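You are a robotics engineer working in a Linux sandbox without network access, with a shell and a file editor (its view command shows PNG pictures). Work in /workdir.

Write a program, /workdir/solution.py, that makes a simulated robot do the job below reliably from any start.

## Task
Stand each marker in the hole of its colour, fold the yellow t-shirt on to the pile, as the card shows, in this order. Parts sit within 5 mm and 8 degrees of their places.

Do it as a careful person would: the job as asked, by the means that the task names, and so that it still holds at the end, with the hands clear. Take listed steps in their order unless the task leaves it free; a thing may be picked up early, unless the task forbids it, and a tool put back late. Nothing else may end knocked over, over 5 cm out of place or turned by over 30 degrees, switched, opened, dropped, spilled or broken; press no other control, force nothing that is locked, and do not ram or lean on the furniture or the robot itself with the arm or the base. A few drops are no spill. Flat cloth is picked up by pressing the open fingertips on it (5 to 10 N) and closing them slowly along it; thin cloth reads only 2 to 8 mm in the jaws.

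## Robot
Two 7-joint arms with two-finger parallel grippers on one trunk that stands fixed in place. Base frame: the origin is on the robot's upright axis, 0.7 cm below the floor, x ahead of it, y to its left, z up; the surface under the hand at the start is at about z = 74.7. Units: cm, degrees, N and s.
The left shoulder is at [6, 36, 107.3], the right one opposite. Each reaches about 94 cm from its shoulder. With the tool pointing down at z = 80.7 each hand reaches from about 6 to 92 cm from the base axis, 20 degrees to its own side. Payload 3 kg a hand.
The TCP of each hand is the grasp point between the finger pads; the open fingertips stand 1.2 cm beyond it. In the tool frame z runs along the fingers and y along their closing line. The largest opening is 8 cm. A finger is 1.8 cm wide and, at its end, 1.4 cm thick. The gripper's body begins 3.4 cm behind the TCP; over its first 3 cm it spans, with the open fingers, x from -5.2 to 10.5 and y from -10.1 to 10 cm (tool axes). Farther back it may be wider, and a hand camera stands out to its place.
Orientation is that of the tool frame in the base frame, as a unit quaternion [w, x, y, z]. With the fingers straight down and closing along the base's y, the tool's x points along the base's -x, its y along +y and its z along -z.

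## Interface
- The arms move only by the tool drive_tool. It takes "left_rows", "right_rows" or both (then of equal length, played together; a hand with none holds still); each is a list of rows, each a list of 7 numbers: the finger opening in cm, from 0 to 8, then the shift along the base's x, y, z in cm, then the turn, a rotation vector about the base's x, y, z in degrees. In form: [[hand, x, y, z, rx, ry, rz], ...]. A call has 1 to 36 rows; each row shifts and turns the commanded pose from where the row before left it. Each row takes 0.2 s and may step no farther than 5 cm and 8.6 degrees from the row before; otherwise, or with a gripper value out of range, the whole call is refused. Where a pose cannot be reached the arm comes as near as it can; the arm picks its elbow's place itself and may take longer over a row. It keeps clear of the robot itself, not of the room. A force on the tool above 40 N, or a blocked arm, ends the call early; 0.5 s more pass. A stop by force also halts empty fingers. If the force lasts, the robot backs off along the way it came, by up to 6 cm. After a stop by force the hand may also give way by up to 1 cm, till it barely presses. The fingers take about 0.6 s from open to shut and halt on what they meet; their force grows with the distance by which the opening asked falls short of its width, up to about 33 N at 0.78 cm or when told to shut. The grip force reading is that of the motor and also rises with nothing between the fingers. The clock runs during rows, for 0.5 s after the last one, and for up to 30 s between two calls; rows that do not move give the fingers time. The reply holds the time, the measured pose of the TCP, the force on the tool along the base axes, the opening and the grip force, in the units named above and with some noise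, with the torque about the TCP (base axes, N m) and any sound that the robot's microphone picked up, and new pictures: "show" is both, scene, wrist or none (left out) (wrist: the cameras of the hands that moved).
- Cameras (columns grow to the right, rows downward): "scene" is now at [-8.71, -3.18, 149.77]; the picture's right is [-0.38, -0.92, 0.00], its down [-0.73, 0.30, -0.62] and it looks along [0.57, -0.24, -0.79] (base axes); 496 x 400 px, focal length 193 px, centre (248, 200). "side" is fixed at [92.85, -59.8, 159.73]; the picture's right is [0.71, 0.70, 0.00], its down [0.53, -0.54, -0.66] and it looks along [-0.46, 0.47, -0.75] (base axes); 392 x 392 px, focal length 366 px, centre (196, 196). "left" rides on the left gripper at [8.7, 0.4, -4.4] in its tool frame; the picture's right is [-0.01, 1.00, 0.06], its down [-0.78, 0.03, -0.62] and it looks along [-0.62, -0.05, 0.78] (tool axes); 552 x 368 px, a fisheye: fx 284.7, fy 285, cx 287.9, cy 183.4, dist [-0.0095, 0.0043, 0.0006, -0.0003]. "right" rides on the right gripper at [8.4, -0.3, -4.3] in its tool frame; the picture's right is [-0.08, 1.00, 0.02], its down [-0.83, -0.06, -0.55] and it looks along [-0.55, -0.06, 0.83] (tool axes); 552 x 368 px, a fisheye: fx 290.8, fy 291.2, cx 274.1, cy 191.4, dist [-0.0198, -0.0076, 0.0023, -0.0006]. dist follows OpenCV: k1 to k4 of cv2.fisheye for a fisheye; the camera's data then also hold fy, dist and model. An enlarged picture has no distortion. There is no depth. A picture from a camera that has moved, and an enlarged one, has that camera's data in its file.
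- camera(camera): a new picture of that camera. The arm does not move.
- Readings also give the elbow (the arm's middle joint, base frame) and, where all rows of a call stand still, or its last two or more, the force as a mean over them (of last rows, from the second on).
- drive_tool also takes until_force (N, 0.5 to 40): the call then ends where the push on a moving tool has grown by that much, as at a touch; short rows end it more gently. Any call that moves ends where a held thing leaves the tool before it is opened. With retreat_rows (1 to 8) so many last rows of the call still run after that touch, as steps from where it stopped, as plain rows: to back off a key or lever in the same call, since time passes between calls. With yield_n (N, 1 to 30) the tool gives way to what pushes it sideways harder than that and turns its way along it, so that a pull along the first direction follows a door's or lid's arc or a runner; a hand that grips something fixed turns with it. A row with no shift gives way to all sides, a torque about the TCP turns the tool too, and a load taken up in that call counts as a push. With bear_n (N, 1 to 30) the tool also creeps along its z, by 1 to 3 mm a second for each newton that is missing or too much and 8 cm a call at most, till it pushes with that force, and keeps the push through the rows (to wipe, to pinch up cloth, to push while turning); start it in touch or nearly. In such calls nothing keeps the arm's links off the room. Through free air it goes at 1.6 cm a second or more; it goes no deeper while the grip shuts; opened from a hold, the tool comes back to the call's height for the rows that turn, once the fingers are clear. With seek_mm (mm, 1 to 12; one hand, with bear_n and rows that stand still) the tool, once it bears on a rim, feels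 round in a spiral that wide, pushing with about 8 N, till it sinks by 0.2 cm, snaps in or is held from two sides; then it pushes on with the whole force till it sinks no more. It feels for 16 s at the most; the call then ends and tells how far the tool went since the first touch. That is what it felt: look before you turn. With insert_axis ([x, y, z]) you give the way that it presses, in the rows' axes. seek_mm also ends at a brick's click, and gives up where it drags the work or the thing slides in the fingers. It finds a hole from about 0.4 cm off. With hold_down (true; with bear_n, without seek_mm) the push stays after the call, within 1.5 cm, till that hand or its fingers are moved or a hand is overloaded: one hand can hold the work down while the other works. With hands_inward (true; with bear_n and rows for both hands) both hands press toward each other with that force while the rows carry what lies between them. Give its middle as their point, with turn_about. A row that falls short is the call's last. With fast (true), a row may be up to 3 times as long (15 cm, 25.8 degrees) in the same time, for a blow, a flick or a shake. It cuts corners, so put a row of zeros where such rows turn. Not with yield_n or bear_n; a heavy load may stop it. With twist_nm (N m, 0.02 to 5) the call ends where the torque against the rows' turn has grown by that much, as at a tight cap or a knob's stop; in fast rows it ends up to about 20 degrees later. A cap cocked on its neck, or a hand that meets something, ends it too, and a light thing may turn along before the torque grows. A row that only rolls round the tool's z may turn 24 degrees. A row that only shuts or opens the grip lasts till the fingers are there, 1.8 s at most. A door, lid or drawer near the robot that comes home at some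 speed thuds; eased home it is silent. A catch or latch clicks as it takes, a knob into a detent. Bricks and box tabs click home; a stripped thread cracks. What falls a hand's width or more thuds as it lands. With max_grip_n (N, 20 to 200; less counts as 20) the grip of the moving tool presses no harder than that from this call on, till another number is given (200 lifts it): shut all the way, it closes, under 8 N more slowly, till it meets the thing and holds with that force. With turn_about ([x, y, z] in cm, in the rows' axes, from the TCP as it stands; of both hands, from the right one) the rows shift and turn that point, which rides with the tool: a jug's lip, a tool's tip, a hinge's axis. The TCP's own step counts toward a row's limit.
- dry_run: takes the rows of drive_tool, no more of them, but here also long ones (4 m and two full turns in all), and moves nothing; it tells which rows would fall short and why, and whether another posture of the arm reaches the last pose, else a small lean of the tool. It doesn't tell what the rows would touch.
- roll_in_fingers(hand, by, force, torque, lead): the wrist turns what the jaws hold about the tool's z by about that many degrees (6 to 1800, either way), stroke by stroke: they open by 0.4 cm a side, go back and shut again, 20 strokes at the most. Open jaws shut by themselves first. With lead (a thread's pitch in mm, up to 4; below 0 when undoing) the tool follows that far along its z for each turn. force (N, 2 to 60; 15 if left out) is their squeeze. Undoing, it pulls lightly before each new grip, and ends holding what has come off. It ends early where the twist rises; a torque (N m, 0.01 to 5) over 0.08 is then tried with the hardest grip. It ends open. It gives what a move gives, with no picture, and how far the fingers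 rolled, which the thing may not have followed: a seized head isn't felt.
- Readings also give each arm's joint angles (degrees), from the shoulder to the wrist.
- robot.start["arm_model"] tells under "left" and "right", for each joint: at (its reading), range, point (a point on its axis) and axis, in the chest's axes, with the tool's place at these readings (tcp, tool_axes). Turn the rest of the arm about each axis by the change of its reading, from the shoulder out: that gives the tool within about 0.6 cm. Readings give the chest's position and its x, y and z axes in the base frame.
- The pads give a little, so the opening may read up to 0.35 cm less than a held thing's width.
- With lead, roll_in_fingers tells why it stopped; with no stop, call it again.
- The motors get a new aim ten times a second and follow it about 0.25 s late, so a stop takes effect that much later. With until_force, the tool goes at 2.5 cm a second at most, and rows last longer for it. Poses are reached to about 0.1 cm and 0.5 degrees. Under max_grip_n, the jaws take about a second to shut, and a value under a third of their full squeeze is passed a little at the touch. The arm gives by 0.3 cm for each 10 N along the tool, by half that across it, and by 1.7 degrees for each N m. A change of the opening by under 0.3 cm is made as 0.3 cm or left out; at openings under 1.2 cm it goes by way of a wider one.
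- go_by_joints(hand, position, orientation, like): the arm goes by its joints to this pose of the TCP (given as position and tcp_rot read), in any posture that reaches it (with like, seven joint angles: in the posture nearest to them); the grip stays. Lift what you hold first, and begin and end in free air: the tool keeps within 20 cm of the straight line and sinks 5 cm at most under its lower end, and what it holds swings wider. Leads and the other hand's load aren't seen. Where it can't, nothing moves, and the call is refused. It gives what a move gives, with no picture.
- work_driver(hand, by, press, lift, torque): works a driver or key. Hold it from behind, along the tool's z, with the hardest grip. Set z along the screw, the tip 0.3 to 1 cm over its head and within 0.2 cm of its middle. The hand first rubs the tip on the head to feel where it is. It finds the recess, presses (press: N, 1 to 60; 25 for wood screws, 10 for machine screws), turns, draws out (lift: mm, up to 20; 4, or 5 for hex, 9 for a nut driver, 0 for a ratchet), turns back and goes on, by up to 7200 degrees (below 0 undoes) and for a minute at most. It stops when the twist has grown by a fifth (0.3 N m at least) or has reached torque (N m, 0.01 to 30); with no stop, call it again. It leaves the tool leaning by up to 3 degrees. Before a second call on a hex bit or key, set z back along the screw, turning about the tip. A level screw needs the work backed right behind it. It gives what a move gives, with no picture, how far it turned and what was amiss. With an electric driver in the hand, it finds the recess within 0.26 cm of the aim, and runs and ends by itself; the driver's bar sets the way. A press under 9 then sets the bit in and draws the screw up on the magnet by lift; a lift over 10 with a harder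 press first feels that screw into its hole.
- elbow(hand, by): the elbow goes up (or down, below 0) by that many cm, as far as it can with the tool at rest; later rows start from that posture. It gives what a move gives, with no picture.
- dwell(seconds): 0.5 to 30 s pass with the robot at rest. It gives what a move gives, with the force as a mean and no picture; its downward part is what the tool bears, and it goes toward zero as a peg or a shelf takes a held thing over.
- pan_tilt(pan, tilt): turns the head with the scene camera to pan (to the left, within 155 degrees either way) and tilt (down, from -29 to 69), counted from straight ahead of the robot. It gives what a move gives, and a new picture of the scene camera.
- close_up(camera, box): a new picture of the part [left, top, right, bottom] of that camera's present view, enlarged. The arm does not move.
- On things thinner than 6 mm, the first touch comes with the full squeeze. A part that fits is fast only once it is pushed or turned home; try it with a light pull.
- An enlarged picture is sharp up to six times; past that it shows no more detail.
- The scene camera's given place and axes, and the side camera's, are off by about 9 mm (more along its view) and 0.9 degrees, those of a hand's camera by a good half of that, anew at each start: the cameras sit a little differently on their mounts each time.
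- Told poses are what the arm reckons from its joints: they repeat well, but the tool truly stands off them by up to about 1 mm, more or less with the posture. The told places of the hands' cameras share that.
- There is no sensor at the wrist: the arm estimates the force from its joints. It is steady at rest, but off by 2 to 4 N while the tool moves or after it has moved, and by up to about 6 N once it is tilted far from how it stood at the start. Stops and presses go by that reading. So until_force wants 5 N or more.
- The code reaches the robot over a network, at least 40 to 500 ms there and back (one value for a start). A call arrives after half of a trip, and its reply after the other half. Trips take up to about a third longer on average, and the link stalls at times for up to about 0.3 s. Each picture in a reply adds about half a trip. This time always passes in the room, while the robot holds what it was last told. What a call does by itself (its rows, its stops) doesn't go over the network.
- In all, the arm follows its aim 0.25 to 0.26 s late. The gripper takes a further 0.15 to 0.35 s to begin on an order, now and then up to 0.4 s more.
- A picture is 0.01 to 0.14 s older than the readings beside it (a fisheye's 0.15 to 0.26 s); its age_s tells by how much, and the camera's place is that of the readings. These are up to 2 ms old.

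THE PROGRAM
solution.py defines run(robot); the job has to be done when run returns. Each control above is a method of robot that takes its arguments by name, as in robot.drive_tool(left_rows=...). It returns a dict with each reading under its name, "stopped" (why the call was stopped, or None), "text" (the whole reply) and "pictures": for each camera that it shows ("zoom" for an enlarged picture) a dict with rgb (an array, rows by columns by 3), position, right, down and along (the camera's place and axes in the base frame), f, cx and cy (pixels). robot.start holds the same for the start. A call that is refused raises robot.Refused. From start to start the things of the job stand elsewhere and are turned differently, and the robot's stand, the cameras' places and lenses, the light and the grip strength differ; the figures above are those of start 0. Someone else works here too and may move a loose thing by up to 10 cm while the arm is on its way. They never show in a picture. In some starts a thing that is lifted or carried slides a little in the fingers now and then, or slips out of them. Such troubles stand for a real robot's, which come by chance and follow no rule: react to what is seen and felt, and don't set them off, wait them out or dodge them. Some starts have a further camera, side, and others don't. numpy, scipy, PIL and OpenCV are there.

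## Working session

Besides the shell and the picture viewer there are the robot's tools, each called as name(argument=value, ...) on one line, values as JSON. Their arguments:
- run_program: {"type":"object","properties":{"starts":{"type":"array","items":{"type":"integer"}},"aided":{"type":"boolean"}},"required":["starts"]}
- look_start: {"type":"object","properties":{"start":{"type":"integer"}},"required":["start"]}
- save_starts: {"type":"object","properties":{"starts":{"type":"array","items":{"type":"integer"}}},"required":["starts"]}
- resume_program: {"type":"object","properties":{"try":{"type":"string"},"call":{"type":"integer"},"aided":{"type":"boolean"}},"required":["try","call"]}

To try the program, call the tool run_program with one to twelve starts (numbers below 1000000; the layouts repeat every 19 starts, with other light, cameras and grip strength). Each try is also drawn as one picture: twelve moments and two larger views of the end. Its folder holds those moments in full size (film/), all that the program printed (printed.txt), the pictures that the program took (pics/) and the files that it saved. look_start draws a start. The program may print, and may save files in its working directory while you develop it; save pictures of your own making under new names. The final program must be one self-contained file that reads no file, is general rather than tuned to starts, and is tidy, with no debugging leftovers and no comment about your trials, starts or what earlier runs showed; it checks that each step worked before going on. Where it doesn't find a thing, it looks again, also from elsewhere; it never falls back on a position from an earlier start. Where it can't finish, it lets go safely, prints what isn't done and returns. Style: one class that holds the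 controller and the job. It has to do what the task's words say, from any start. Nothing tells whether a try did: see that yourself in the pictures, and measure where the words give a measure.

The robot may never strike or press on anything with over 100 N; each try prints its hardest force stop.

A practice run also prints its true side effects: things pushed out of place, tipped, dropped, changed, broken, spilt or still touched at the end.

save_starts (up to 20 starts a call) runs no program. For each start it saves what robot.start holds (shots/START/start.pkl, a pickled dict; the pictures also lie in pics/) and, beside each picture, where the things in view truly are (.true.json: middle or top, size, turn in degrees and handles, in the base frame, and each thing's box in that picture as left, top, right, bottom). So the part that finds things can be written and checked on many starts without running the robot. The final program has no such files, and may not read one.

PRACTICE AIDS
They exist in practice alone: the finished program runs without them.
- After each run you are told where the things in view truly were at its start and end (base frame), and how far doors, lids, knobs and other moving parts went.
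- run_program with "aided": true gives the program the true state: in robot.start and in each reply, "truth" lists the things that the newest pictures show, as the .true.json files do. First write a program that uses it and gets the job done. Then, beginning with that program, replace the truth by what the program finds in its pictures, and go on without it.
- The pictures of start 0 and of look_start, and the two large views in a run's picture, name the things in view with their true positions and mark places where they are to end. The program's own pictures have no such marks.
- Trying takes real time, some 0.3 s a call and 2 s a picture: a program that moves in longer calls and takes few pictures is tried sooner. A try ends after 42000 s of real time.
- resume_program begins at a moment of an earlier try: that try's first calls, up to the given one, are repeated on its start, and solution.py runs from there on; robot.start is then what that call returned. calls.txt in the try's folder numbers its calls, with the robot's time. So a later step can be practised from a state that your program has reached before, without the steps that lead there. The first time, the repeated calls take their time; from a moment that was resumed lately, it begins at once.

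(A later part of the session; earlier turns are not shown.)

```bash
cd /workdir; wc -l src/*.py; cat mk.sh; cat src/p0.py
```

```text
   150 src/dbg.py
   269 src/p0.py
   251 src/p1.py
   292 src/p2.py
   288 src/p3.py
   482 src/p4.py
   304 src/p5.py
  2036 total
#!/bin/bash
cd /workdir; cat src/p0.py src/p1.py src/p2.py src/p3.py src/p4.py src/p5.py > dev/lib.py; cat dev/lib.py src/dbg.py > solution.py; cat >> solution.py; python3 -m py_compile solution.py
"""Stands three markers in their stand, then folds a t-shirt on to a pile.

Lengths are in cm and angles in degrees, in the robot's base frame. A hand's
pose is the vector (x, y, z, yaw, tilt, roll, finger opening); with all three
angles zero the fingers point down and close along y.
"""
from contextlib import suppress
from functools import partial
from types import SimpleNamespace

import cv2
import numpy as np
from scipy import ndimage, optimize
from scipy.spatial.transform import Rotation

HANDS = ("left", "right")
SIDE = {"left": 1, "right": -1}
COLOURS = ("red", "green", "blue")
UP = np.array([0.0, 0.0, 1.0])
TIP = 1.2                                # from the TCP to the fingertips
HAND_CAMERA = np.array([8.5, 0.0, -4.3])  # in the tool frame
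PILE_HEIGHT = 4.6                        # with its board
MARKER_TILT = 30                         # lean of the hand that takes a marker


# ---------------------------------------------------------------- geometry

def unit(v):
    v = np.asarray(v, float)
    return v / (np.linalg.norm(v, axis=-1, keepdims=True) + 1e-12)


def norm(v):
    return np.linalg.norm(v, axis=-1)


def heading(angle):
    return np.array([np.cos(np.radians(angle)), np.sin(np.radians(angle))])


def bearing(v):
    return float(np.degrees(np.arctan2(v[1], v[0])))


def axes(angle):
    """Rows: the direction of that angle and the direction to its left."""
    return np.array([heading(angle), heading(angle + 90)])


def near(angle, wanted, period=360):
    """The equivalent of an angle that lies nearest to the wanted one."""
    return wanted + (angle - wanted + period / 2) % period - period / 2


def excess(value, limit):
    return np.maximum(value - limit, 0)


def at(xy, z):
    xy = np.asarray(xy, float)[..., :2]
    return np.concatenate([xy, np.full(xy.shape[:-1] + (1,), z)], -1)


def pose(point, yaw=0.0, tilt=0.0, roll=0.0, grip=0.0):
    return np.array([*point, yaw, tilt, roll, grip], float)


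def tool_axes(angles):
    turn = Rotation.from_euler("ZYX", angles, degrees=True)
    return turn.as_matrix() * [-1, 1, -1]


def box_points(along, across, step=1.0):
    a = np.linspace(*along, int(np.ptp(along) / step) + 2)
    b = np.linspace(*across, int(np.ptp(across) / step) + 2)
    return np.stack(np.meshgrid(a, b), -1).reshape(-1, 2)


# ----------------------------------------------------------------- cameras

def camera_axes(cam):
    return np.array([cam["right"], cam["down"], cam["along"]], float)


def fisheye_factor(cam, angle):
    return 1 + sum(k * angle ** (2 * i + 2) for i, k in enumerate(cam["dist"]))


def project(cam, points):
    local = (np.asarray(points, float) - cam["position"]) @ camera_axes(cam).T
    x, y, z = np.moveaxis(local, -1, 0)
    if cam.get("model") == "fisheye":
        radius = np.hypot(x, y) + 1e-9
        angle = np.arctan2(radius, z)
        scale = angle * fisheye_factor(cam, angle) / radius
    else:
        scale = 1 / np.maximum(z, 1e-3)
    return np.stack([cam["cx"] - 0.5 + cam["f"] * x * scale,
                     cam["cy"] - 0.5 + cam.get("fy", cam["f"]) * y * scale], -1)


def rays(cam, pixels):
    pixels = np.asarray(pixels, float)
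    x = (pixels[..., 0] + 0.5 - cam["cx"]) / cam["f"]
    y = (pixels[..., 1] + 0.5 - cam["cy"]) / cam.get("fy", cam["f"])
    z = np.ones_like(x)
    if cam.get("model") == "fisheye":
        angle = radius = np.hypot(x, y) + 1e-9
        for _ in range(6):
            angle = radius / fisheye_factor(cam, angle)
        x, y, z = x * np.sin(angle) / radius, y * np.sin(angle) / radius, np.cos(angle)
    return unit(np.stack([x, y, z], -1) @ camera_axes(cam))


def to_height(cam, points, z):
    """Slides points along their lines of sight to the height z."""
    sight = np.asarray(points, float) - cam["position"]
    return cam["position"] + sight * ((z - cam["position"][2]) / sight[..., 2])[..., None]


def remounted(cam, error):
    """A camera corrected by a turn (rad) and a shift in its own axes."""
    old = camera_axes(cam)
    new = Rotation.from_rotvec(error[:3]).as_matrix().T @ old
    return dict(cam, position=np.asarray(cam["position"], float) + error[3:] @ old,
                right=new[0], down=new[1], along=new[2])


def triangulate(cams, pixels, seen):
    """Points nearest to their rays, and the angles by which the rays miss."""
    origin = np.array([c["position"] for c in cams])[:, None]
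    sight = np.array([rays(c, p) for c, p in zip(cams, pixels)])
    across = (np.eye(3) - sight[..., None] * sight[..., None, :]) * seen[..., None, None]
    points = np.linalg.solve(across.sum(0), (across @ origin[..., None]).sum(0))[..., 0]
    miss = (across @ unit(points - origin)[..., None])[..., 0]
    return points, miss


# ---------------------------------------------------------------- pictures

def plane(centre, up, left, half, res):
    """A grid of points on a plane, laid out like a picture."""
    a = np.arange(half[0], -half[0], -res)[:, None, None]
    b = np.arange(half[1], -half[1], -res)[None, :, None]
    return np.asarray(centre, float) + a * np.asarray(up) + b * np.asarray(left)


def level_plane(centre, z, half, res, angle=0.0):
    return plane(at(centre, z), *at(axes(angle), 0), half, res)


def grid_points(grid, pixels):
    steps = np.array([grid[0, 1] - grid[0, 0], grid[1, 0] - grid[0, 0]])
    return grid[0, 0] + np.asarray(pixels, float) @ steps


def grid_pixels(grid, points):
    steps = np.array([grid[0, 1] - grid[0, 0], grid[1, 0] - grid[0, 0]])[:, :2]
    return (np.asarray(points)[..., :2] - grid[0, 0, :2]) @ np.linalg.inv(steps)


def grid_values(grid, image, points):
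    columns, rows = np.moveaxis(grid_pixels(grid, points), -1, 0)
    return ndimage.map_coordinates(np.asarray(image, float), [rows, columns], order=1, mode="nearest")


def sample(cam, grid):
    """The picture as it would look painted on the points of a grid."""
    pixels = project(cam, grid).astype(np.float32)
    return cv2.remap(np.ascontiguousarray(cam["rgb"], np.uint8), pixels, None, cv2.INTER_LINEAR)


def log_colours(image, blur=1.0):
    smooth = cv2.GaussianBlur(image.astype(np.float32), (0, 0), blur)
    return np.moveaxis(np.log(smooth + 4), -1, 0)


def yellowness(image):
    r, g, b = log_colours(image)
    return (r + g) / 2 - b, r - g


def colour_mask(image, colour):
    """Where a marker's colour is at least half as strong as at its strongest."""
    r, g, b = log_colours(image, 0.7)
    score, plain, least = {
        "red": (np.minimum(r - g, r - b) - 0.3 * np.maximum(g - b, 0), 0.15, 0.38),
        "green": (np.minimum(g - r, g - b), -0.08, 0.07),
        "blue": (np.minimum(b - r, 1.5 * (b - g)), 0.05, 0.2)}[colour]
    strongest = cv2.erode(score, np.ones((5, 5), np.uint8)).max()
    return (score > max(least, plain + 0.45 * (strongest - plain))) & (image.max(-1) > 18)


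def pile_mask(r, g, b, share):
    """Where a picture is at least half as blue as it is at that percentile."""
    blue = np.minimum(b - r, 2 * (g - r))
    return blue > max(0.08, np.percentile(blue, share) / 2)


def blobs(mask, least=1):
    """The connected parts of a mask, the largest first."""
    labels, _ = ndimage.label(mask)
    sizes = np.bincount(labels.ravel())[1:]
    return [labels == i + 1 for i in np.argsort(-sizes)[:12] if sizes[i] >= least]


def morph(mask, operation, radius):
    disc = cv2.getStructuringElement(cv2.MORPH_ELLIPSE, (2 * radius + 1,) * 2)
    return cv2.morphologyEx(mask.astype(np.uint8), operation, disc) > 0


def hull_of(mask):
    hull = cv2.convexHull(np.argwhere(mask)[:, ::-1].astype(np.int32))
    return cv2.fillConvexPoly(np.zeros(mask.shape, np.uint8), hull, 1) > 0


def signed_distance(mask, res):
    """The distance to a mask's edge, positive inside it."""
    inside = cv2.distanceTransform(mask.astype(np.uint8), cv2.DIST_L2, 5)
    outside = cv2.distanceTransform((~mask).astype(np.uint8), cv2.DIST_L2, 5)
    return np.clip(np.where(mask, inside - 0.5, 0.5 - outside) * res, -200, 200)


def track_features(cams, grid, patch=11, reach=34):
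    """Pixels at which several pictures show the same spots near a plane."""
    views = []
    for cam in cams:
        grey = log_colours(sample(cam, grid), 1.2).mean(0)
        views.append(grey - cv2.GaussianBlur(grey, (0, 0), 10))
    edge = patch + reach
    inner = np.zeros(views[0].shape, np.uint8)
    inner[edge:-edge, edge:-edge] = 1
    spots = cv2.goodFeaturesToTrack(views[0], 90, 0.004, 11, mask=inner, blockSize=7)
    spots = np.zeros((0, 2), int) if spots is None else spots[:, 0].astype(int)
    found = np.tile(spots.astype(float), (len(cams), 1, 1))
    seen = np.zeros(found.shape[:2])
    seen[0] = 1
    for n, (x, y) in enumerate(spots):
        template = views[0][y - patch:y + patch + 1, x - patch:x + patch + 1]
        for k in range(1, len(cams)):
            window = views[k][y - edge:y + edge + 1, x - edge:x + edge + 1]
            score = cv2.matchTemplate(window, template, cv2.TM_CCOEFF_NORMED)
            _, best, _, (u, v) = cv2.minMaxLoc(score[1:-1, 1:-1])
            lines = np.array([score[v + 1, u:u + 3], score[v:v + 3, u + 1]])
            fine = lines @ [0.5, 0, -0.5] / np.minimum(lines @ [1, -2, 1], -1e-6)
            found[k, n] += np.array([u, v]) + 1 - reach + np.clip(fine, -1, 1)
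            seen[k, n] = best > 0.86
    keep = seen.sum(0) >= 3
    pixels = np.array([project(c, grid_points(grid, f)) for c, f in zip(cams, found)])
    return pixels[:, keep], seen[:, keep]


def bar_of(grid, mask):
    """A marker among the blobs of its colour: its foot and its cap end.

    The white band splits it into a long part (the cap) and a short one.
    """
    cell = norm(grid[0, 1] - grid[0, 0]) ** 2
    parts = [grid[b] for b in blobs(morph(mask, cv2.MORPH_CLOSE, 2), 1.0 / cell)]
    for i, cap in enumerate(parts):
        for foot in parts[i + 1:]:
            both = np.concatenate([cap, foot])
            middle = both.mean(0)
            _, spread, directions = np.linalg.svd(both - middle, full_matrices=False)
            axis = directions[0] * np.sign(directions[0] @ (cap.mean(0) - middle))
            low, high = np.percentile((both - middle) @ axis, [0.3, 99.7])
            if 8 < high - low < 15.5 and spread[1] / np.sqrt(len(both)) < 0.75:
                return np.array([middle + low * axis, middle + high * axis])
    return None
```

```bash
cd /workdir; cat src/p1.py
```

```text
# ------------------------------------------------------------------- reach

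def shoulder(hand):
    return np.array([6.0, 36.0 * SIDE[hand], 107.3])


def stretch_of(hand, points, fingers=-UP):
    """How far the wrist is from the shoulder when the fingers point that way."""
    arm = np.asarray(points) - 21.0 * fingers - shoulder(hand)
    along = arm @ fingers
    return np.hypot(along, np.sqrt(np.maximum(norm(arm) ** 2 - along ** 2, 0)) - 8.8)


def turned(goal, turn):
    """The pose, turned about its TCP by a rotation vector."""
    yaw, tilt, roll = (Rotation.from_rotvec(turn, degrees=True)
                       * Rotation.from_euler("ZYX", goal[3:6], degrees=True)).as_euler("ZYX", degrees=True)
    return pose(goal[:3], near(yaw, goal[3]), tilt, roll, goal[6])


def reaching(hand, goal):
    """The goal, leaning out or in no more than the arm needs to reach it."""
    turns = np.outer(np.arange(-44, 58, 2), unit(np.cross(goal[:3] - shoulder(hand), UP)))
    ways = Rotation.from_rotvec(turns, degrees=True).apply(tool_axes(goal[3:6])[:, 2])
    stretch = np.array([stretch_of(hand, goal[:3], fingers) for fingers in ways])
    return turned(goal, turns[(norm(turns) + 40 * (excess(stretch, 69) + excess(28, stretch))).argmin()])


def easy_yaw(hand, points):
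    """The yaw at which the wrist is in the middle of its range."""
    x, y = np.moveaxis(points[..., :2] - shoulder(hand)[:2], -1, 0)
    return np.degrees(np.arctan2(y, x)) - 45 * SIDE[hand]


def crowding(hand, own, other, margin):
    """By how much the other hand stands too close beside this hand's forearm."""
    out = unit(own - shoulder(hand)[:2])
    behind = ((own - other) * out).sum(-1)
    beside = SIDE[hand] * ((own - other) * out[..., ::-1] * [-1, 1]).sum(-1)
    return (behind > 0) * excess(8 + margin + 0.25 * behind, beside)


def lean_apart(width):
    """The tilt that keeps two hands clear of each other when their fingers are that far apart."""
    return -1.4 * excess(23, width)


def abreast(middle, facing, width):
    """Where two hands are that stand side by side."""
    return {h: middle[:2] + SIDE[h] * width / 2 * heading(facing + 90) for h in HANDS}


# Points on the underside of a hand, in the tool frame: fingers, body, cable and camera.
HAND_SHAPE = np.vstack([
    at(box_points((-0.9, 0.9), (-1.5, 1.5), 4), TIP), at(box_points((-3.3, 3.3), (-10.1, 10.1), 3), -3.4),
    at(box_points((-5.2, -5), (-7, 7), 3), -4), at(box_points((5, 10.5), (-2.5, 2.5), 3), -3.4)])


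# ------------------------------------------------------- the shirt's shape

# Half of the flat shirt, as (toward the collar, to the left) from its middle.
HEM, ARMPIT, CUFF_LOW, CUFF_TOP, SHOULDER, NECK = HALF_SHIRT = np.array([
    [-21.2, 15.2], [3.7, 15.4], [3.9, 19.7], [9.2, 23.4], [17.2, 13.2], [21.0, 5.0]])
SHIRT = np.vstack([HALF_SHIRT, HALF_SHIRT[::-1] * [1, -1]])
TWINS = np.array([[1, 1], [1, -1]])                       # a corner and its mirror image
COLLAR_EDGE = [0, 2.5, 4.9, 9], [0.2, -0.1, -1.1, 1.4]   # out from the neck, and toward the hem


def placed(lay, points):
    """Where points of the flat shirt lie.

    A lay is (x, y, angle, scale, way, limit): what is farther than limit from
    the shirt's middle in the direction way is folded back.
    """
    way = heading(lay[4])
    points = points - 2 * np.maximum(points @ way - lay[5], 0)[..., None] * way
    return lay[:2] + lay[3] * points @ axes(lay[2])


def flaps(lay):
    """The outlines of the parts on either side of a lay's fold."""
    beyond = SHIRT @ heading(lay[4]) - lay[5]
    parts = [], []
    for i in range(len(SHIRT)):
        if (beyond[i - 1] > 0) != (beyond[i] > 0):
            cut = SHIRT[i] + (SHIRT[i - 1] - SHIRT[i]) * beyond[i] / (beyond[i] - beyond[i - 1])
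            for part in parts:
                part.append(cut)
        parts[int(beyond[i] > 0)].append(SHIRT[i])
    return [placed(lay, np.array(part)) for part in parts if part]


def painted(outlines, centre, res):
    image = np.zeros((int(72 / res),) * 2, np.uint8)
    for outline in outlines:
        corners = np.round((outline - centre + 36) / res * 16).astype(np.int32)
        cv2.fillPoly(image, [corners], 1, shift=4)
    return image


def centroid(image, res):
    return np.argwhere(image).mean(0)[::-1] * res - 36


def outline_of(grid, mask):
    contours, _ = cv2.findContours(mask.astype(np.uint8), cv2.RETR_EXTERNAL, cv2.CHAIN_APPROX_NONE)
    return grid_points(grid, max(contours, key=cv2.contourArea)[:, 0])[:, :2]


def fit_lay(outline, folded):
    """The lay that best fills an outline, and the share by which they agree."""
    centre = centroid(painted([outline], outline.mean(0), 0.5), 0.5) + outline.mean(0)
    folds = [(way, limit) for way in range(0, 360, 6) for limit in np.arange(0, 19, 1.5)]
    lays = [np.array([0, 0, 0, 1, *fold], float) for fold in (folds if folded else [(0, 99)])]
    for lay in lays:
        lay[:2] = -centroid(painted(flaps(lay), 0, 1.0), 1.0)
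    angles = np.arange(-180, 180, 5)
    shapes = np.array([painted(flaps(lay), 0, 1.0).ravel() for lay in lays], np.float32)
    views = np.array([painted([(outline - centre) @ axes(a).T], 0, 1.0).ravel() for a in angles], np.float32)
    common = shapes @ views.T
    share = common / (shapes.sum(1)[:, None] + views.sum(1) - common)
    seen = painted([outline], centre, 0.25)

    def misfit(lay):
        shape = painted(flaps(lay), centre, 0.25)
        return cv2.countNonZero(shape ^ seen) / cv2.countNonZero(shape | seen) + 3 * (lay[3] - 1) ** 2

    fits = []
    for _ in range(4 if folded else 2):
        i, k = np.unravel_index(share.argmax(), share.shape)
        share[:, np.abs(near(angles - angles[k], 0)) < 20] = 0
        lay = np.array([*(centre + lays[i][:2] @ axes(angles[k])), angles[k], *lays[i][3:]])
        for size in (1.0, 0.5):
            simplex = lay + size * np.vstack([np.zeros(6), np.diag([1, 1, 3, 0.03, 4, 1])])
            lay = optimize.minimize(misfit, lay, method="Nelder-Mead",
                                    options={"initial_simplex": simplex, "maxfev": 160}).x
        fits.append((lay, 1 - misfit(lay)))
    return max(fits, key=lambda fit: fit[1])


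def corner_of(outline, lay, corner, side):
    """Where a corner of the shirt really is, given where the lay expects it."""
    i = int(norm(SHIRT - corner * [1, side]).argmin())
    outward = unit(unit(SHIRT[i] - SHIRT[i - 1]) + unit(SHIRT[i] - SHIRT[(i + 1) % len(SHIRT)]))
    expected, beyond = placed(lay, np.array([SHIRT[i], SHIRT[i] + 0.1 * outward]))
    score = outline @ unit(beyond - expected) - 2 * np.maximum(norm(outline - expected) - 4.5, 0)
    return outline[score > score.max() - 0.25].mean(0)


def seated(grid, mask, point, closing, opening, margin=0.1):
    """The spot nearest to point at which both fingertips stand on the cloth."""
    depth = signed_distance(mask, norm(grid[0, 1] - grid[0, 0]))
    spots = point + box_points((-8, 8), (-8, 8), 0.2)
    tips = box_points((-1, 1), (-1, 1), 2) * [opening / 2 + 0.7, 0.9] @ axes(closing)
    lack = margin - grid_values(grid, depth, spots[:, None] + tips).min(1)
    return spots[(norm(spots - point) + 20 * lack.clip(0)).argmin()]


def edge_point(outline, point, outward, inset):
    """The spot that far inside the outline's edge, on the line from point in the direction outward."""
    along, across = ((outline - point) @ axes(outward).T).T
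    off = np.abs(across) + excess(np.abs(along), 9)
    return point + (along[off < off.min() + 0.6].max() - inset) * heading(outward)


def corners_in_sight(outline, lay, corner):
    """A corner and its twin, if both lie on the outline and well apart."""
    found = [corner_of(outline, lay, corner, side) for side in (1, -1)]
    expected = placed(lay, corner * TWINS)
    close = all(norm(outline - e).min() < 3 and norm(f - e) < 6.5 for f, e in zip(found, expected))
    return found if close and norm(found[0] - found[1]) > 1.55 * corner[1] else None


def box_around(outline, facing, part=(0.16, 0.84)):
    """The rectangle, turned by about facing, whose sides follow that part of an outline's length."""
    def sides(angle):
        along, across = (outline @ axes(angle).T).T
        share = (along - along.min()) / np.ptp(along)
        inner = (part[0] < share) & (share < part[1])
        return along, across[inner & (across > across.mean())], across[inner & (across < across.mean())]

    angle = min(facing + np.arange(-25, 25, 0.5), key=lambda a: sum(side.var() for side in sides(a)[1:]))
    along, left, right = sides(angle)
    middle = np.array([along.min() + along.max(), np.median(left) + np.median(right)]) / 2
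    return SimpleNamespace(middle=middle @ axes(angle), angle=angle, length=np.ptp(along),
                           width=np.median(left) - np.median(right))


def followed(body, outline, side):
    """The box of the body, moved to where its edge on that side now lies."""
    along, across = ((outline - body.middle) @ axes(body.angle).T).T
    edge = (along > 2) & (along < 17) & (side * across > 6)
    slope, offset = np.polyfit(along[edge] - 9.5, across[edge], 1)
    slope = np.clip(slope, -0.1, 0.1) / 2
    shift = offset - 9.5 * slope - side * body.width / 2
    return SimpleNamespace(middle=body.middle + shift * heading(body.angle + 90), angle=body.angle + np.degrees(slope),
                           length=body.length, width=body.width)


def collar_offset(outline, body):
    """How far the collar lies to the left of the body's middle line."""
    along, across = ((outline - body.middle) @ axes(body.angle).T).T
    beside = np.arange(-7.5, 7.6, 0.2)

    def misfit(middle):
        edge = np.where(np.abs(across - middle - beside[:, None]) < 0.2, along, 0).min(1)
        rest = edge - np.interp(np.abs(beside), *COLLAR_EDGE)
        return np.std(rest - np.polyval(np.polyfit(beside, rest, 1), beside))

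    return min(np.arange(-5, 5.05, 0.1), key=misfit)


def waist(outline, box, along):
    """The middle of an outline, that far along a box."""
    ahead, across = ((outline - box.middle) @ axes(box.angle).T).T
    part = across[np.abs(ahead - along) < 4]
    middle = (np.median(part[part > part.mean()]) + np.median(part[part < part.mean()])) / 2
    return box.middle + [along, middle] @ axes(box.angle)


def turned_in(seen, body):
    """By how much the spread shirt falls short of its full shape, the sleeves aside."""
    half = np.array([[1.2, 4.5], [5.5, 11.5], [14, 14], [24, 13.7], [32, 13.7], [38.5, 12.5], [39.5, 0]])
    points = body.middle + (np.vstack([half, half * [1, -1]]) - [body.length / 2, 0]) @ axes(body.angle)
    return -grid_values(seen.grid, signed_distance(seen.mask, 0.2), points).min()


def end_corners(outline, facing):
    """The corners of an outline's far end, by the hand on whose side they lie."""
    scores = {h: outline @ ([1, SIDE[h]] @ axes(facing)) for h in HANDS}
    return {h: outline[score > score.max() - 0.3].mean(0) for h, score in scores.items()}


def likely_cuffs(outline, lay):
    """Where the cuffs lie if the shirt was laid down by a cuff and the opposite corner of the hem."""
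    ends = end_corners(outline, 180)
    away, cuffs = bearing(ends["right"] - ends["left"]) - 90, placed(lay, CUFF_TOP * TWINS)
    cuff, other = sorted(end_corners(outline, away + 180).values(), key=lambda end: norm(cuffs - end).min())
    return [cuff, outline[(outline @ (heading(away) + 0.5 * unit(other - cuff))).argmax()]]


def edges_beyond(outline, box):
    """How far an outline reaches beyond each side of a box, the far end first: at most, where, and in the main."""
    edges = []
    for outward, half, span in zip(box.angle + np.arange(0, 360, 90), 2 * [box.length, box.width], 2 * [box.width, box.length]):
        out, beside = ((outline - box.middle) @ axes(outward).T - [half / 2, 0]).T
        edges.append(SimpleNamespace(outward=outward, half=half / 2, span=span, most=out.max(), where=beside[out.argmax()],
                                     main=np.median(out[(out > out.mean()) & (np.abs(beside - beside.mean()) < 0.35 * span)])))
    return edges
```

```bash
cd /workdir; cat src/p2.py
```

```text
class Job:
    """The controller and the job."""

    def __init__(self, robot):
        self.robot = robot
        self.now = dict(robot.start)
        self.aim = {h: pose(np.zeros(3), grip=self.gap(h)) for h in HANDS}
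        for hand in HANDS:
            self.aim[hand] = self.measured(hand)
        self.table = 74.2
        self.tones = self.dropped_at = self.pile_home = None
        self.misses = 0
        self.chance = np.random.default_rng(0)

    # -------------------------------------------------------------- moving

    def gap(self, hand):
        return float(np.clip(self.now[hand + "_finger_gap"], 0, 8))

    def measured(self, hand):
        w, x, y, z = self.now[hand + "_tcp_rot"]
        turn = Rotation.from_quat([x, y, z, w]).as_matrix() * [-1, 1, -1]
        yaw, tilt, roll = Rotation.from_matrix(turn).as_euler("ZYX", degrees=True)
        aim = self.aim[hand]
        return pose(self.now[hand + "_position"], near(yaw, aim[3]), tilt, roll, aim[6])

    def changed(self, hand, shift=(0, 0, 0), **parts):
        """The hand's present aim, shifted and with some of its parts replaced."""
        new = self.aim[hand].copy()
        new[:3] += shift
        for name, value in parts.items():
            new[("x", "y", "z", "yaw", "tilt", "roll", "grip").index(name)] = value
        return new

    def move(self, ways, step=4.8, rest=0, skips=4, **options):
        """Drives one hand or both through lists of poses, in step with each other.

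        step is the longest shift in a row: one number, or one for each pose.
        Rows that are out of reach on the way are skipped, a few times at most.
        Returns whether the hands came to the last poses.
        """
        ways = {h: np.atleast_2d(w) for h, w in ways.items()}
        track = {h: [self.aim[h]] for h in ways}
        legs = len(next(iter(ways.values())))
        for i, longest in enumerate(np.broadcast_to(step, legs)):
            change = {h: ways[h][i] - track[h][-1] for h in ways}
            count = max(max(norm(c[:3]) / longest, abs(c[6]) / longest / 1.5,
                            np.hypot(abs(c[3]) + abs(c[5]), c[4]) / 8) for c in change.values())
            for hand in ways:
                rows = max(1, int(np.ceil(count - 1e-6)))
                track[hand] += list(np.linspace(track[hand][-1], ways[hand][i], rows + 1)[1:])
        track = {h: np.array(t + t[-1:] * rest) for h, t in track.items()}
        rows = {}
        for hand in ways:
            part = track[hand][:37]
            turns = Rotation.from_euler("ZYX", part[:, 3:6], degrees=True)
            rows[hand + "_rows"] = np.column_stack([
                np.clip(part[1:, 6], 0, 8), np.diff(part[:, :3], axis=0),
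                (turns[1:] * turns[:-1].inv()).as_rotvec(degrees=True)]).tolist()
        self.now.update(self.robot.drive_tool(**rows, **options))
        self.aim.update({h: t[:37][-1].copy() for h, t in track.items()})
        stopped, pressing = bool(self.now["stopped"]), "bear_n" in options
        arrived = all(self.is_at(h, self.aim[h]) for h in ways)
        if stopped or pressing or not arrived:
            self.aim.update({h: self.measured(h) for h in ways})
        onward = 37
        if not (arrived or pressing):
            onward = 3 + int(sum(norm((t[:37] - self.measured(h))[:, :6]) for h, t in track.items()).argmin())
            skips -= 1
            if skips >= 0 and "the other arm" in self.now["text"]:
                self.raise_elbows()
        if not stopped and skips >= 0 and len(next(iter(track.values()))) > onward:
            return self.move({h: t[onward:] for h, t in track.items()}, np.max(step), 0, skips, **options)
        return not stopped and (arrived or pressing)

    def raise_elbows(self):
        for hand in HANDS:
            if abs(self.now[hand + "_joint angles"][2]) > 15:
                with suppress(self.robot.Refused):
                    self.now.update(self.robot.elbow(hand=hand, by=15))

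    def is_at(self, hand, goal):
        off = self.measured(hand) - goal
        return norm(off[:3]) < 1.0 and np.abs(off[3:6]).max() < 5

    def trim(self, goals, within=0.12):
        """Removes what is left between the measured poses and the goals."""
        for _ in range(3):
            off = {h: g - self.measured(h) for h, g in goals.items()}
            if all(norm(o[:3]) < within and np.abs(o[3:6]).max() < 1.2 for o in off.values()):
                break
            if any(norm(o[:3]) > 4 for o in off.values()):
                return False
            for hand in goals:
                self.aim[hand] = self.measured(hand)
            if not self.move(goals, step=2, rest=1):
                return False
        return all(norm((g - self.measured(h))[:3]) < 3 * within for h, g in goals.items())

    def travel(self, goals, clear=17.0, **options):
        """Goes to the goals by way of a height at which nothing stands."""
        ways = {}
        for hand, goal in goals.items():
            up, over = self.aim[hand].copy(), np.array(goal)
            up[2], over[2] = (max(z, self.table + clear) for z in (up[2], over[2]))
            ways[hand] = [up, over, goal + pose(min(3.2, over[2] - goal[2]) * UP), goal]
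        return self.move(ways, step=(4.8, 4.8, 3.5, 0.8), **options)

    def parked(self, hand):
        return pose([30, 48 * SIDE[hand], 120], grip=8)

    def lift(self, hand):
        return self.aim[hand][2] > self.table + 16 or self.move(
            {hand: reaching(hand, self.changed(hand, z=self.table + 20))}, skips=1)

    def park(self, *hands):
        """Takes hands out of the head camera's sight; one that is hemmed in goes last."""
        goals = {h: self.parked(h) for h in hands or HANDS}
        goals = {h: g for h, g in goals.items() if norm(g - self.aim[h]) > 1}
        if goals:
            self.travel(goals, skips=0)
        hemmed_in = [h for h in goals if not self.lift(h)]
        for hand in sorted(goals, key=hemmed_in.count):
            self.lift(hand)
            twist = (np.abs(self.now[hand + "_joint angles"])[[0, 2, 4]] * [1, 3, 1]).max()
            if (twist > 45 or not self.is_at(hand, goals[hand])) and not self.unwind(hand, goals[hand]):
                self.travel({hand: goals[hand]})

    def unwind(self, hand, goal):
        """Goes to a pose in free air by the joints, into a posture with the elbow up."""
        x, y, z, w = Rotation.from_matrix(tool_axes(goal[3:6])).as_quat()
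        wrist = goal[:3] - 20 * tool_axes(goal[3:6])[:, 2]
        swing = -SIDE[hand] * bearing(wrist[:2] - [6, 36 * SIDE[hand]])
        spin = swing + SIDE[hand] * goal[3]
        bend = goal[4] * np.sin(np.radians(spin))
        easy = [swing, 10, 0, 115, float(bend), 70, float(np.clip(spin - 0.4 * bend, -200, 110))]
        try:
            self.now.update(self.robot.go_by_joints(
                hand=hand, position=goal[:3].tolist(), orientation=[w, x, y, z], like=easy))
        except self.robot.Refused:
            return False
        self.aim[hand][:6] = goal[:6]
        self.aim[hand] = self.measured(hand)
        return self.is_at(hand, goal)

    # ------------------------------------------------------------- looking

    def hand_picture(self, hand):
        return remounted(self.robot.camera(camera=hand)["pictures"][hand], self.mount[hand])

    def head_picture(self, points):
        """An enlarged picture of the head camera that holds all these points."""
        size = np.array(self.head["rgb"].shape[1::-1], float)
        pixels = project(remounted(self.head, self.mount["scene"]), np.reshape(points, (-1, 3)))
        low, high = pixels.min(0), pixels.max(0)
        half = size / 2 * np.clip(((high - low) / size).max(), 1 / 7, 1)
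        middle = np.clip((low + high) / 2, half, size - half)
        box = np.round([*(middle - half), *(middle + half)]).astype(int).tolist()
        cam = self.robot.close_up(camera="scene", box=box)["pictures"]["zoom"]
        return remounted(cam, self.mount["scene"])

    def head_picture_of(self, centre, half):
        return self.head_picture(centre + half * at(np.vstack([np.eye(2), -np.eye(2)]), 0))

    def viewpoint(self, target, distance, yaw, tilt):
        """The pose from which a hand's camera sees the target clear of the fingers."""
        sight = np.array([-np.sin(np.radians(27)), 0, np.cos(np.radians(27))])
        point = target - tool_axes([yaw, tilt, 0]) @ (HAND_CAMERA + distance * sight)
        return pose(point, yaw, tilt, grip=8)

    def find_boards(self):
        """Rough places of the pile and of the markers' board."""
        for pan, tilt in ((0, 48), (-20, 52), (20, 52), (0, 38)):
            self.head = self.robot.pan_tilt(pan=pan, tilt=tilt)["pictures"]["scene"]
            grid = level_plane((55, 0), self.table + 2, (30, 85), 0.4)
            r, g, b = log_colours(sample(self.head, grid), 0.5)
            blue = blobs(pile_mask(r, g, b, 98.5), 500)
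            if not blue:
                continue
            pile = grid[ndimage.binary_fill_holes(blue[0])].mean(0)
            score = (norm(grid - pile) > 40).astype(float)
            for tint, share, size, power in ((np.minimum(g - r, g - b), 99.9, 70, 0.3),
                                             (np.minimum(b - r, 2 * (b - g)), 99.9, 70, 0.3), (b - g, 96, 45, 1.0)):
                tint = tint - ndimage.median_filter(tint[::4, ::4], 31).repeat(4, 0).repeat(4, 1)[:len(r), :r.shape[1]]
                mask = tint > np.percentile(tint[norm(grid - pile) > 25], share)
                score *= ndimage.uniform_filter(mask.astype(float), size).clip(0) ** power
            if score.max() > 0.005:
                score = ndimage.gaussian_filter(score, 5)
                return pile[:2], grid.reshape(-1, 3)[score.argmax(), :2] + [3, 0]
        raise RuntimeError("the pile and the markers' board are not to be seen")

    def survey(self):
        """Looks at both boards from several sides, to learn how the cameras sit."""
        self.park()
        self.mount = {name: np.zeros(6) for name in HANDS + ("scene",)}
        self.pile_spot, self.board_spot = self.find_boards()
        spots = {"left": at(self.pile_spot, self.table + 4), "right": at(self.board_spot, self.table + 1)}
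        from_head = {h: self.head_picture_of(spots[h], 21) for h in HANDS}
        views = {h: [] for h in HANDS}
        for yaw, tilt in ((0, 32), (-65, 10), (0, -8), (80, -5), (130, 25)):
            goals = {h: self.viewpoint(spots[h], 34, -SIDE[h] * yaw, tilt) for h in HANDS}
            self.move(goals, rest=3)
            for hand in HANDS:
                views[hand].append((hand, self.hand_picture(hand)))
        groups = [(views[h] + [("scene", from_head[h])], spots[h]) for h in HANDS]
        self.calibrate(groups)
        self.views = {h: [remounted(c, self.mount[h]) for _, c in views[h]] for h in HANDS}
        self.park()
        self.map_table()
        self.feel_table()
        self.find_holes()

    def calibrate(self, groups):
        """Finds the mounting errors with which all pictures agree."""
        names = list(self.mount)
        spread = np.tile([0.01, 0.01, 0.01, 0.5, 0.5, 0.5], 3)
        tracks = [list(track_features([c for _, c in views], level_plane(spot, spot[2], (22, 20), 0.1)))
                  for views, spot in groups]
        if min(seen.shape[1] for _, seen in tracks) < 6:
            raise RuntimeError("the cameras do not show the same things")

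        def solve(errors):
            mount = dict(zip(names, (errors * spread).reshape(3, 6)))
            return [triangulate([remounted(c, mount[n]) for n, c in views], *track)
                    for (views, _), track in zip(groups, tracks)]

        def misfit(errors, weights):
            return np.concatenate([(miss * w[:, None]).ravel() / 0.003 for (_, miss), w in zip(solve(errors), weights)] + [errors])

        errors = np.zeros(18)
        for limit in (0.03, 0.015, 0.008, 0.005, 0.004, 0.004):
            weights = [np.exp(-(norm(miss).max(0) / limit) ** 2) for _, miss in solve(errors)]
            errors = optimize.least_squares(misfit, errors, args=(weights,), max_nfev=4).x
        self.mount = dict(zip(names, (errors * spread).reshape(3, 6)))
        points = solve(errors)[1][0][weights[1] >= min(0.3, np.median(weights[1]))]
        self.table = float(np.percentile(points[:, 2], 12)) - 0.5

    def inland(self, points):
        """How far points lie beyond the table's near edge."""
        return (points[..., :2] - self.table_edge) @ heading(self.table_angle)

    def map_table(self):
        """Maps the bare top of the table, and the room that the shirt has on it."""
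        middle = (self.pile_spot + self.board_spot) / 2
        grid = level_plane((55, middle[1] - 15), self.table, (42, 68), 0.4)
        cam = self.head_picture(at([[30, middle[1] + 48], [30, middle[1] - 72], [90, middle[1]],
                                    [16, middle[1]]], self.table))
        image = sample(cam, grid)
        g = log_colours(image)[1]
        yellow, red = yellowness(image)
        between = (np.abs(grid[..., 0] - 57) < 18) & (np.abs(grid[..., 1] - middle[1]) < 24)
        yellow, red = yellow - np.median(yellow[between]), red - np.median(red[between])

        best = (-np.inf, None, None)
        starts = at(np.column_stack([np.arange(16, 42, 0.3), np.zeros(87)]), 0)[:, None, :2]
        for angle in np.arange(-14, 14.1, 0.5):
            ahead, along = axes(angle)
            lines = starts + np.arange(-24, 28)[:, None] * along
            drop = grid_values(grid, g, lines + 0.8 * ahead) - grid_values(grid, g, lines - 0.8 * ahead)
            drop = np.percentile(drop, 25, axis=1)
            drop *= np.median(grid_values(grid, g, lines + 2 * ahead), axis=1) > np.median(g[between]) - 0.6
            if drop.max() > best[0]:
                best = (drop.max(), angle, starts[drop.argmax(), 0])
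        _, self.table_angle, self.table_edge = best
        on_top = self.inland(grid) > 0

        bare = (yellow > -0.17) & (yellow < 0.16) & (np.abs(red) < 0.1)
        self.bare = morph(morph(bare, cv2.MORPH_CLOSE, 1), cv2.MORPH_OPEN, 3) & on_top
        from_board, from_pile = (norm(grid[..., :2] - spot) for spot in (self.board_spot, self.pile_spot))
        self.board, self.tall = np.zeros_like(on_top), np.zeros_like(on_top)
        for board in blobs(morph(yellow < -0.17, cv2.MORPH_OPEN, 2) & on_top & (from_board < 18), 500)[:1]:
            self.board = hull_of(board)
        strokes = cv2.morphologyEx(log_colours(image, 0.5)[1], cv2.MORPH_BLACKHAT, np.ones((9, 9), np.uint8)) > 0.15
        strokes &= (grid[..., 0] > 72) & (from_board > 22) & (from_pile > 20) & morph(yellow < 0.1, cv2.MORPH_ERODE, 2)
        for text in blobs(morph(morph(strokes, cv2.MORPH_CLOSE, 7), cv2.MORPH_OPEN, 1), 150):
            self.tall |= morph(hull_of(text), cv2.MORPH_DILATE, 4)
        self.map_grid, self.on_top = grid, on_top

    def feel_table(self):
        """Finds the table's height with the fingertips."""
        grid = self.map_grid
        cost = norm(grid[..., :2] - (self.board_spot + [0, -22])) + 100 * (signed_distance(self.bare, 0.4) < 11)
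        spot = grid.reshape(-1, 3)[cost.argmin()]
        self.travel({"right": pose(at(spot, self.table + TIP + 1.5), grip=3)}, rest=2)
        self.move({"right": self.changed("right", -4.5 * UP)}, step=0.15, until_force=6)
        if not self.now["stopped"]:
            raise RuntimeError("the table is not where the cameras show it")
        self.move({"right": self.aim["right"]}, rest=6, bear_n=6)
        self.table = self.measured("right")[2] - TIP
        self.park("right")
```

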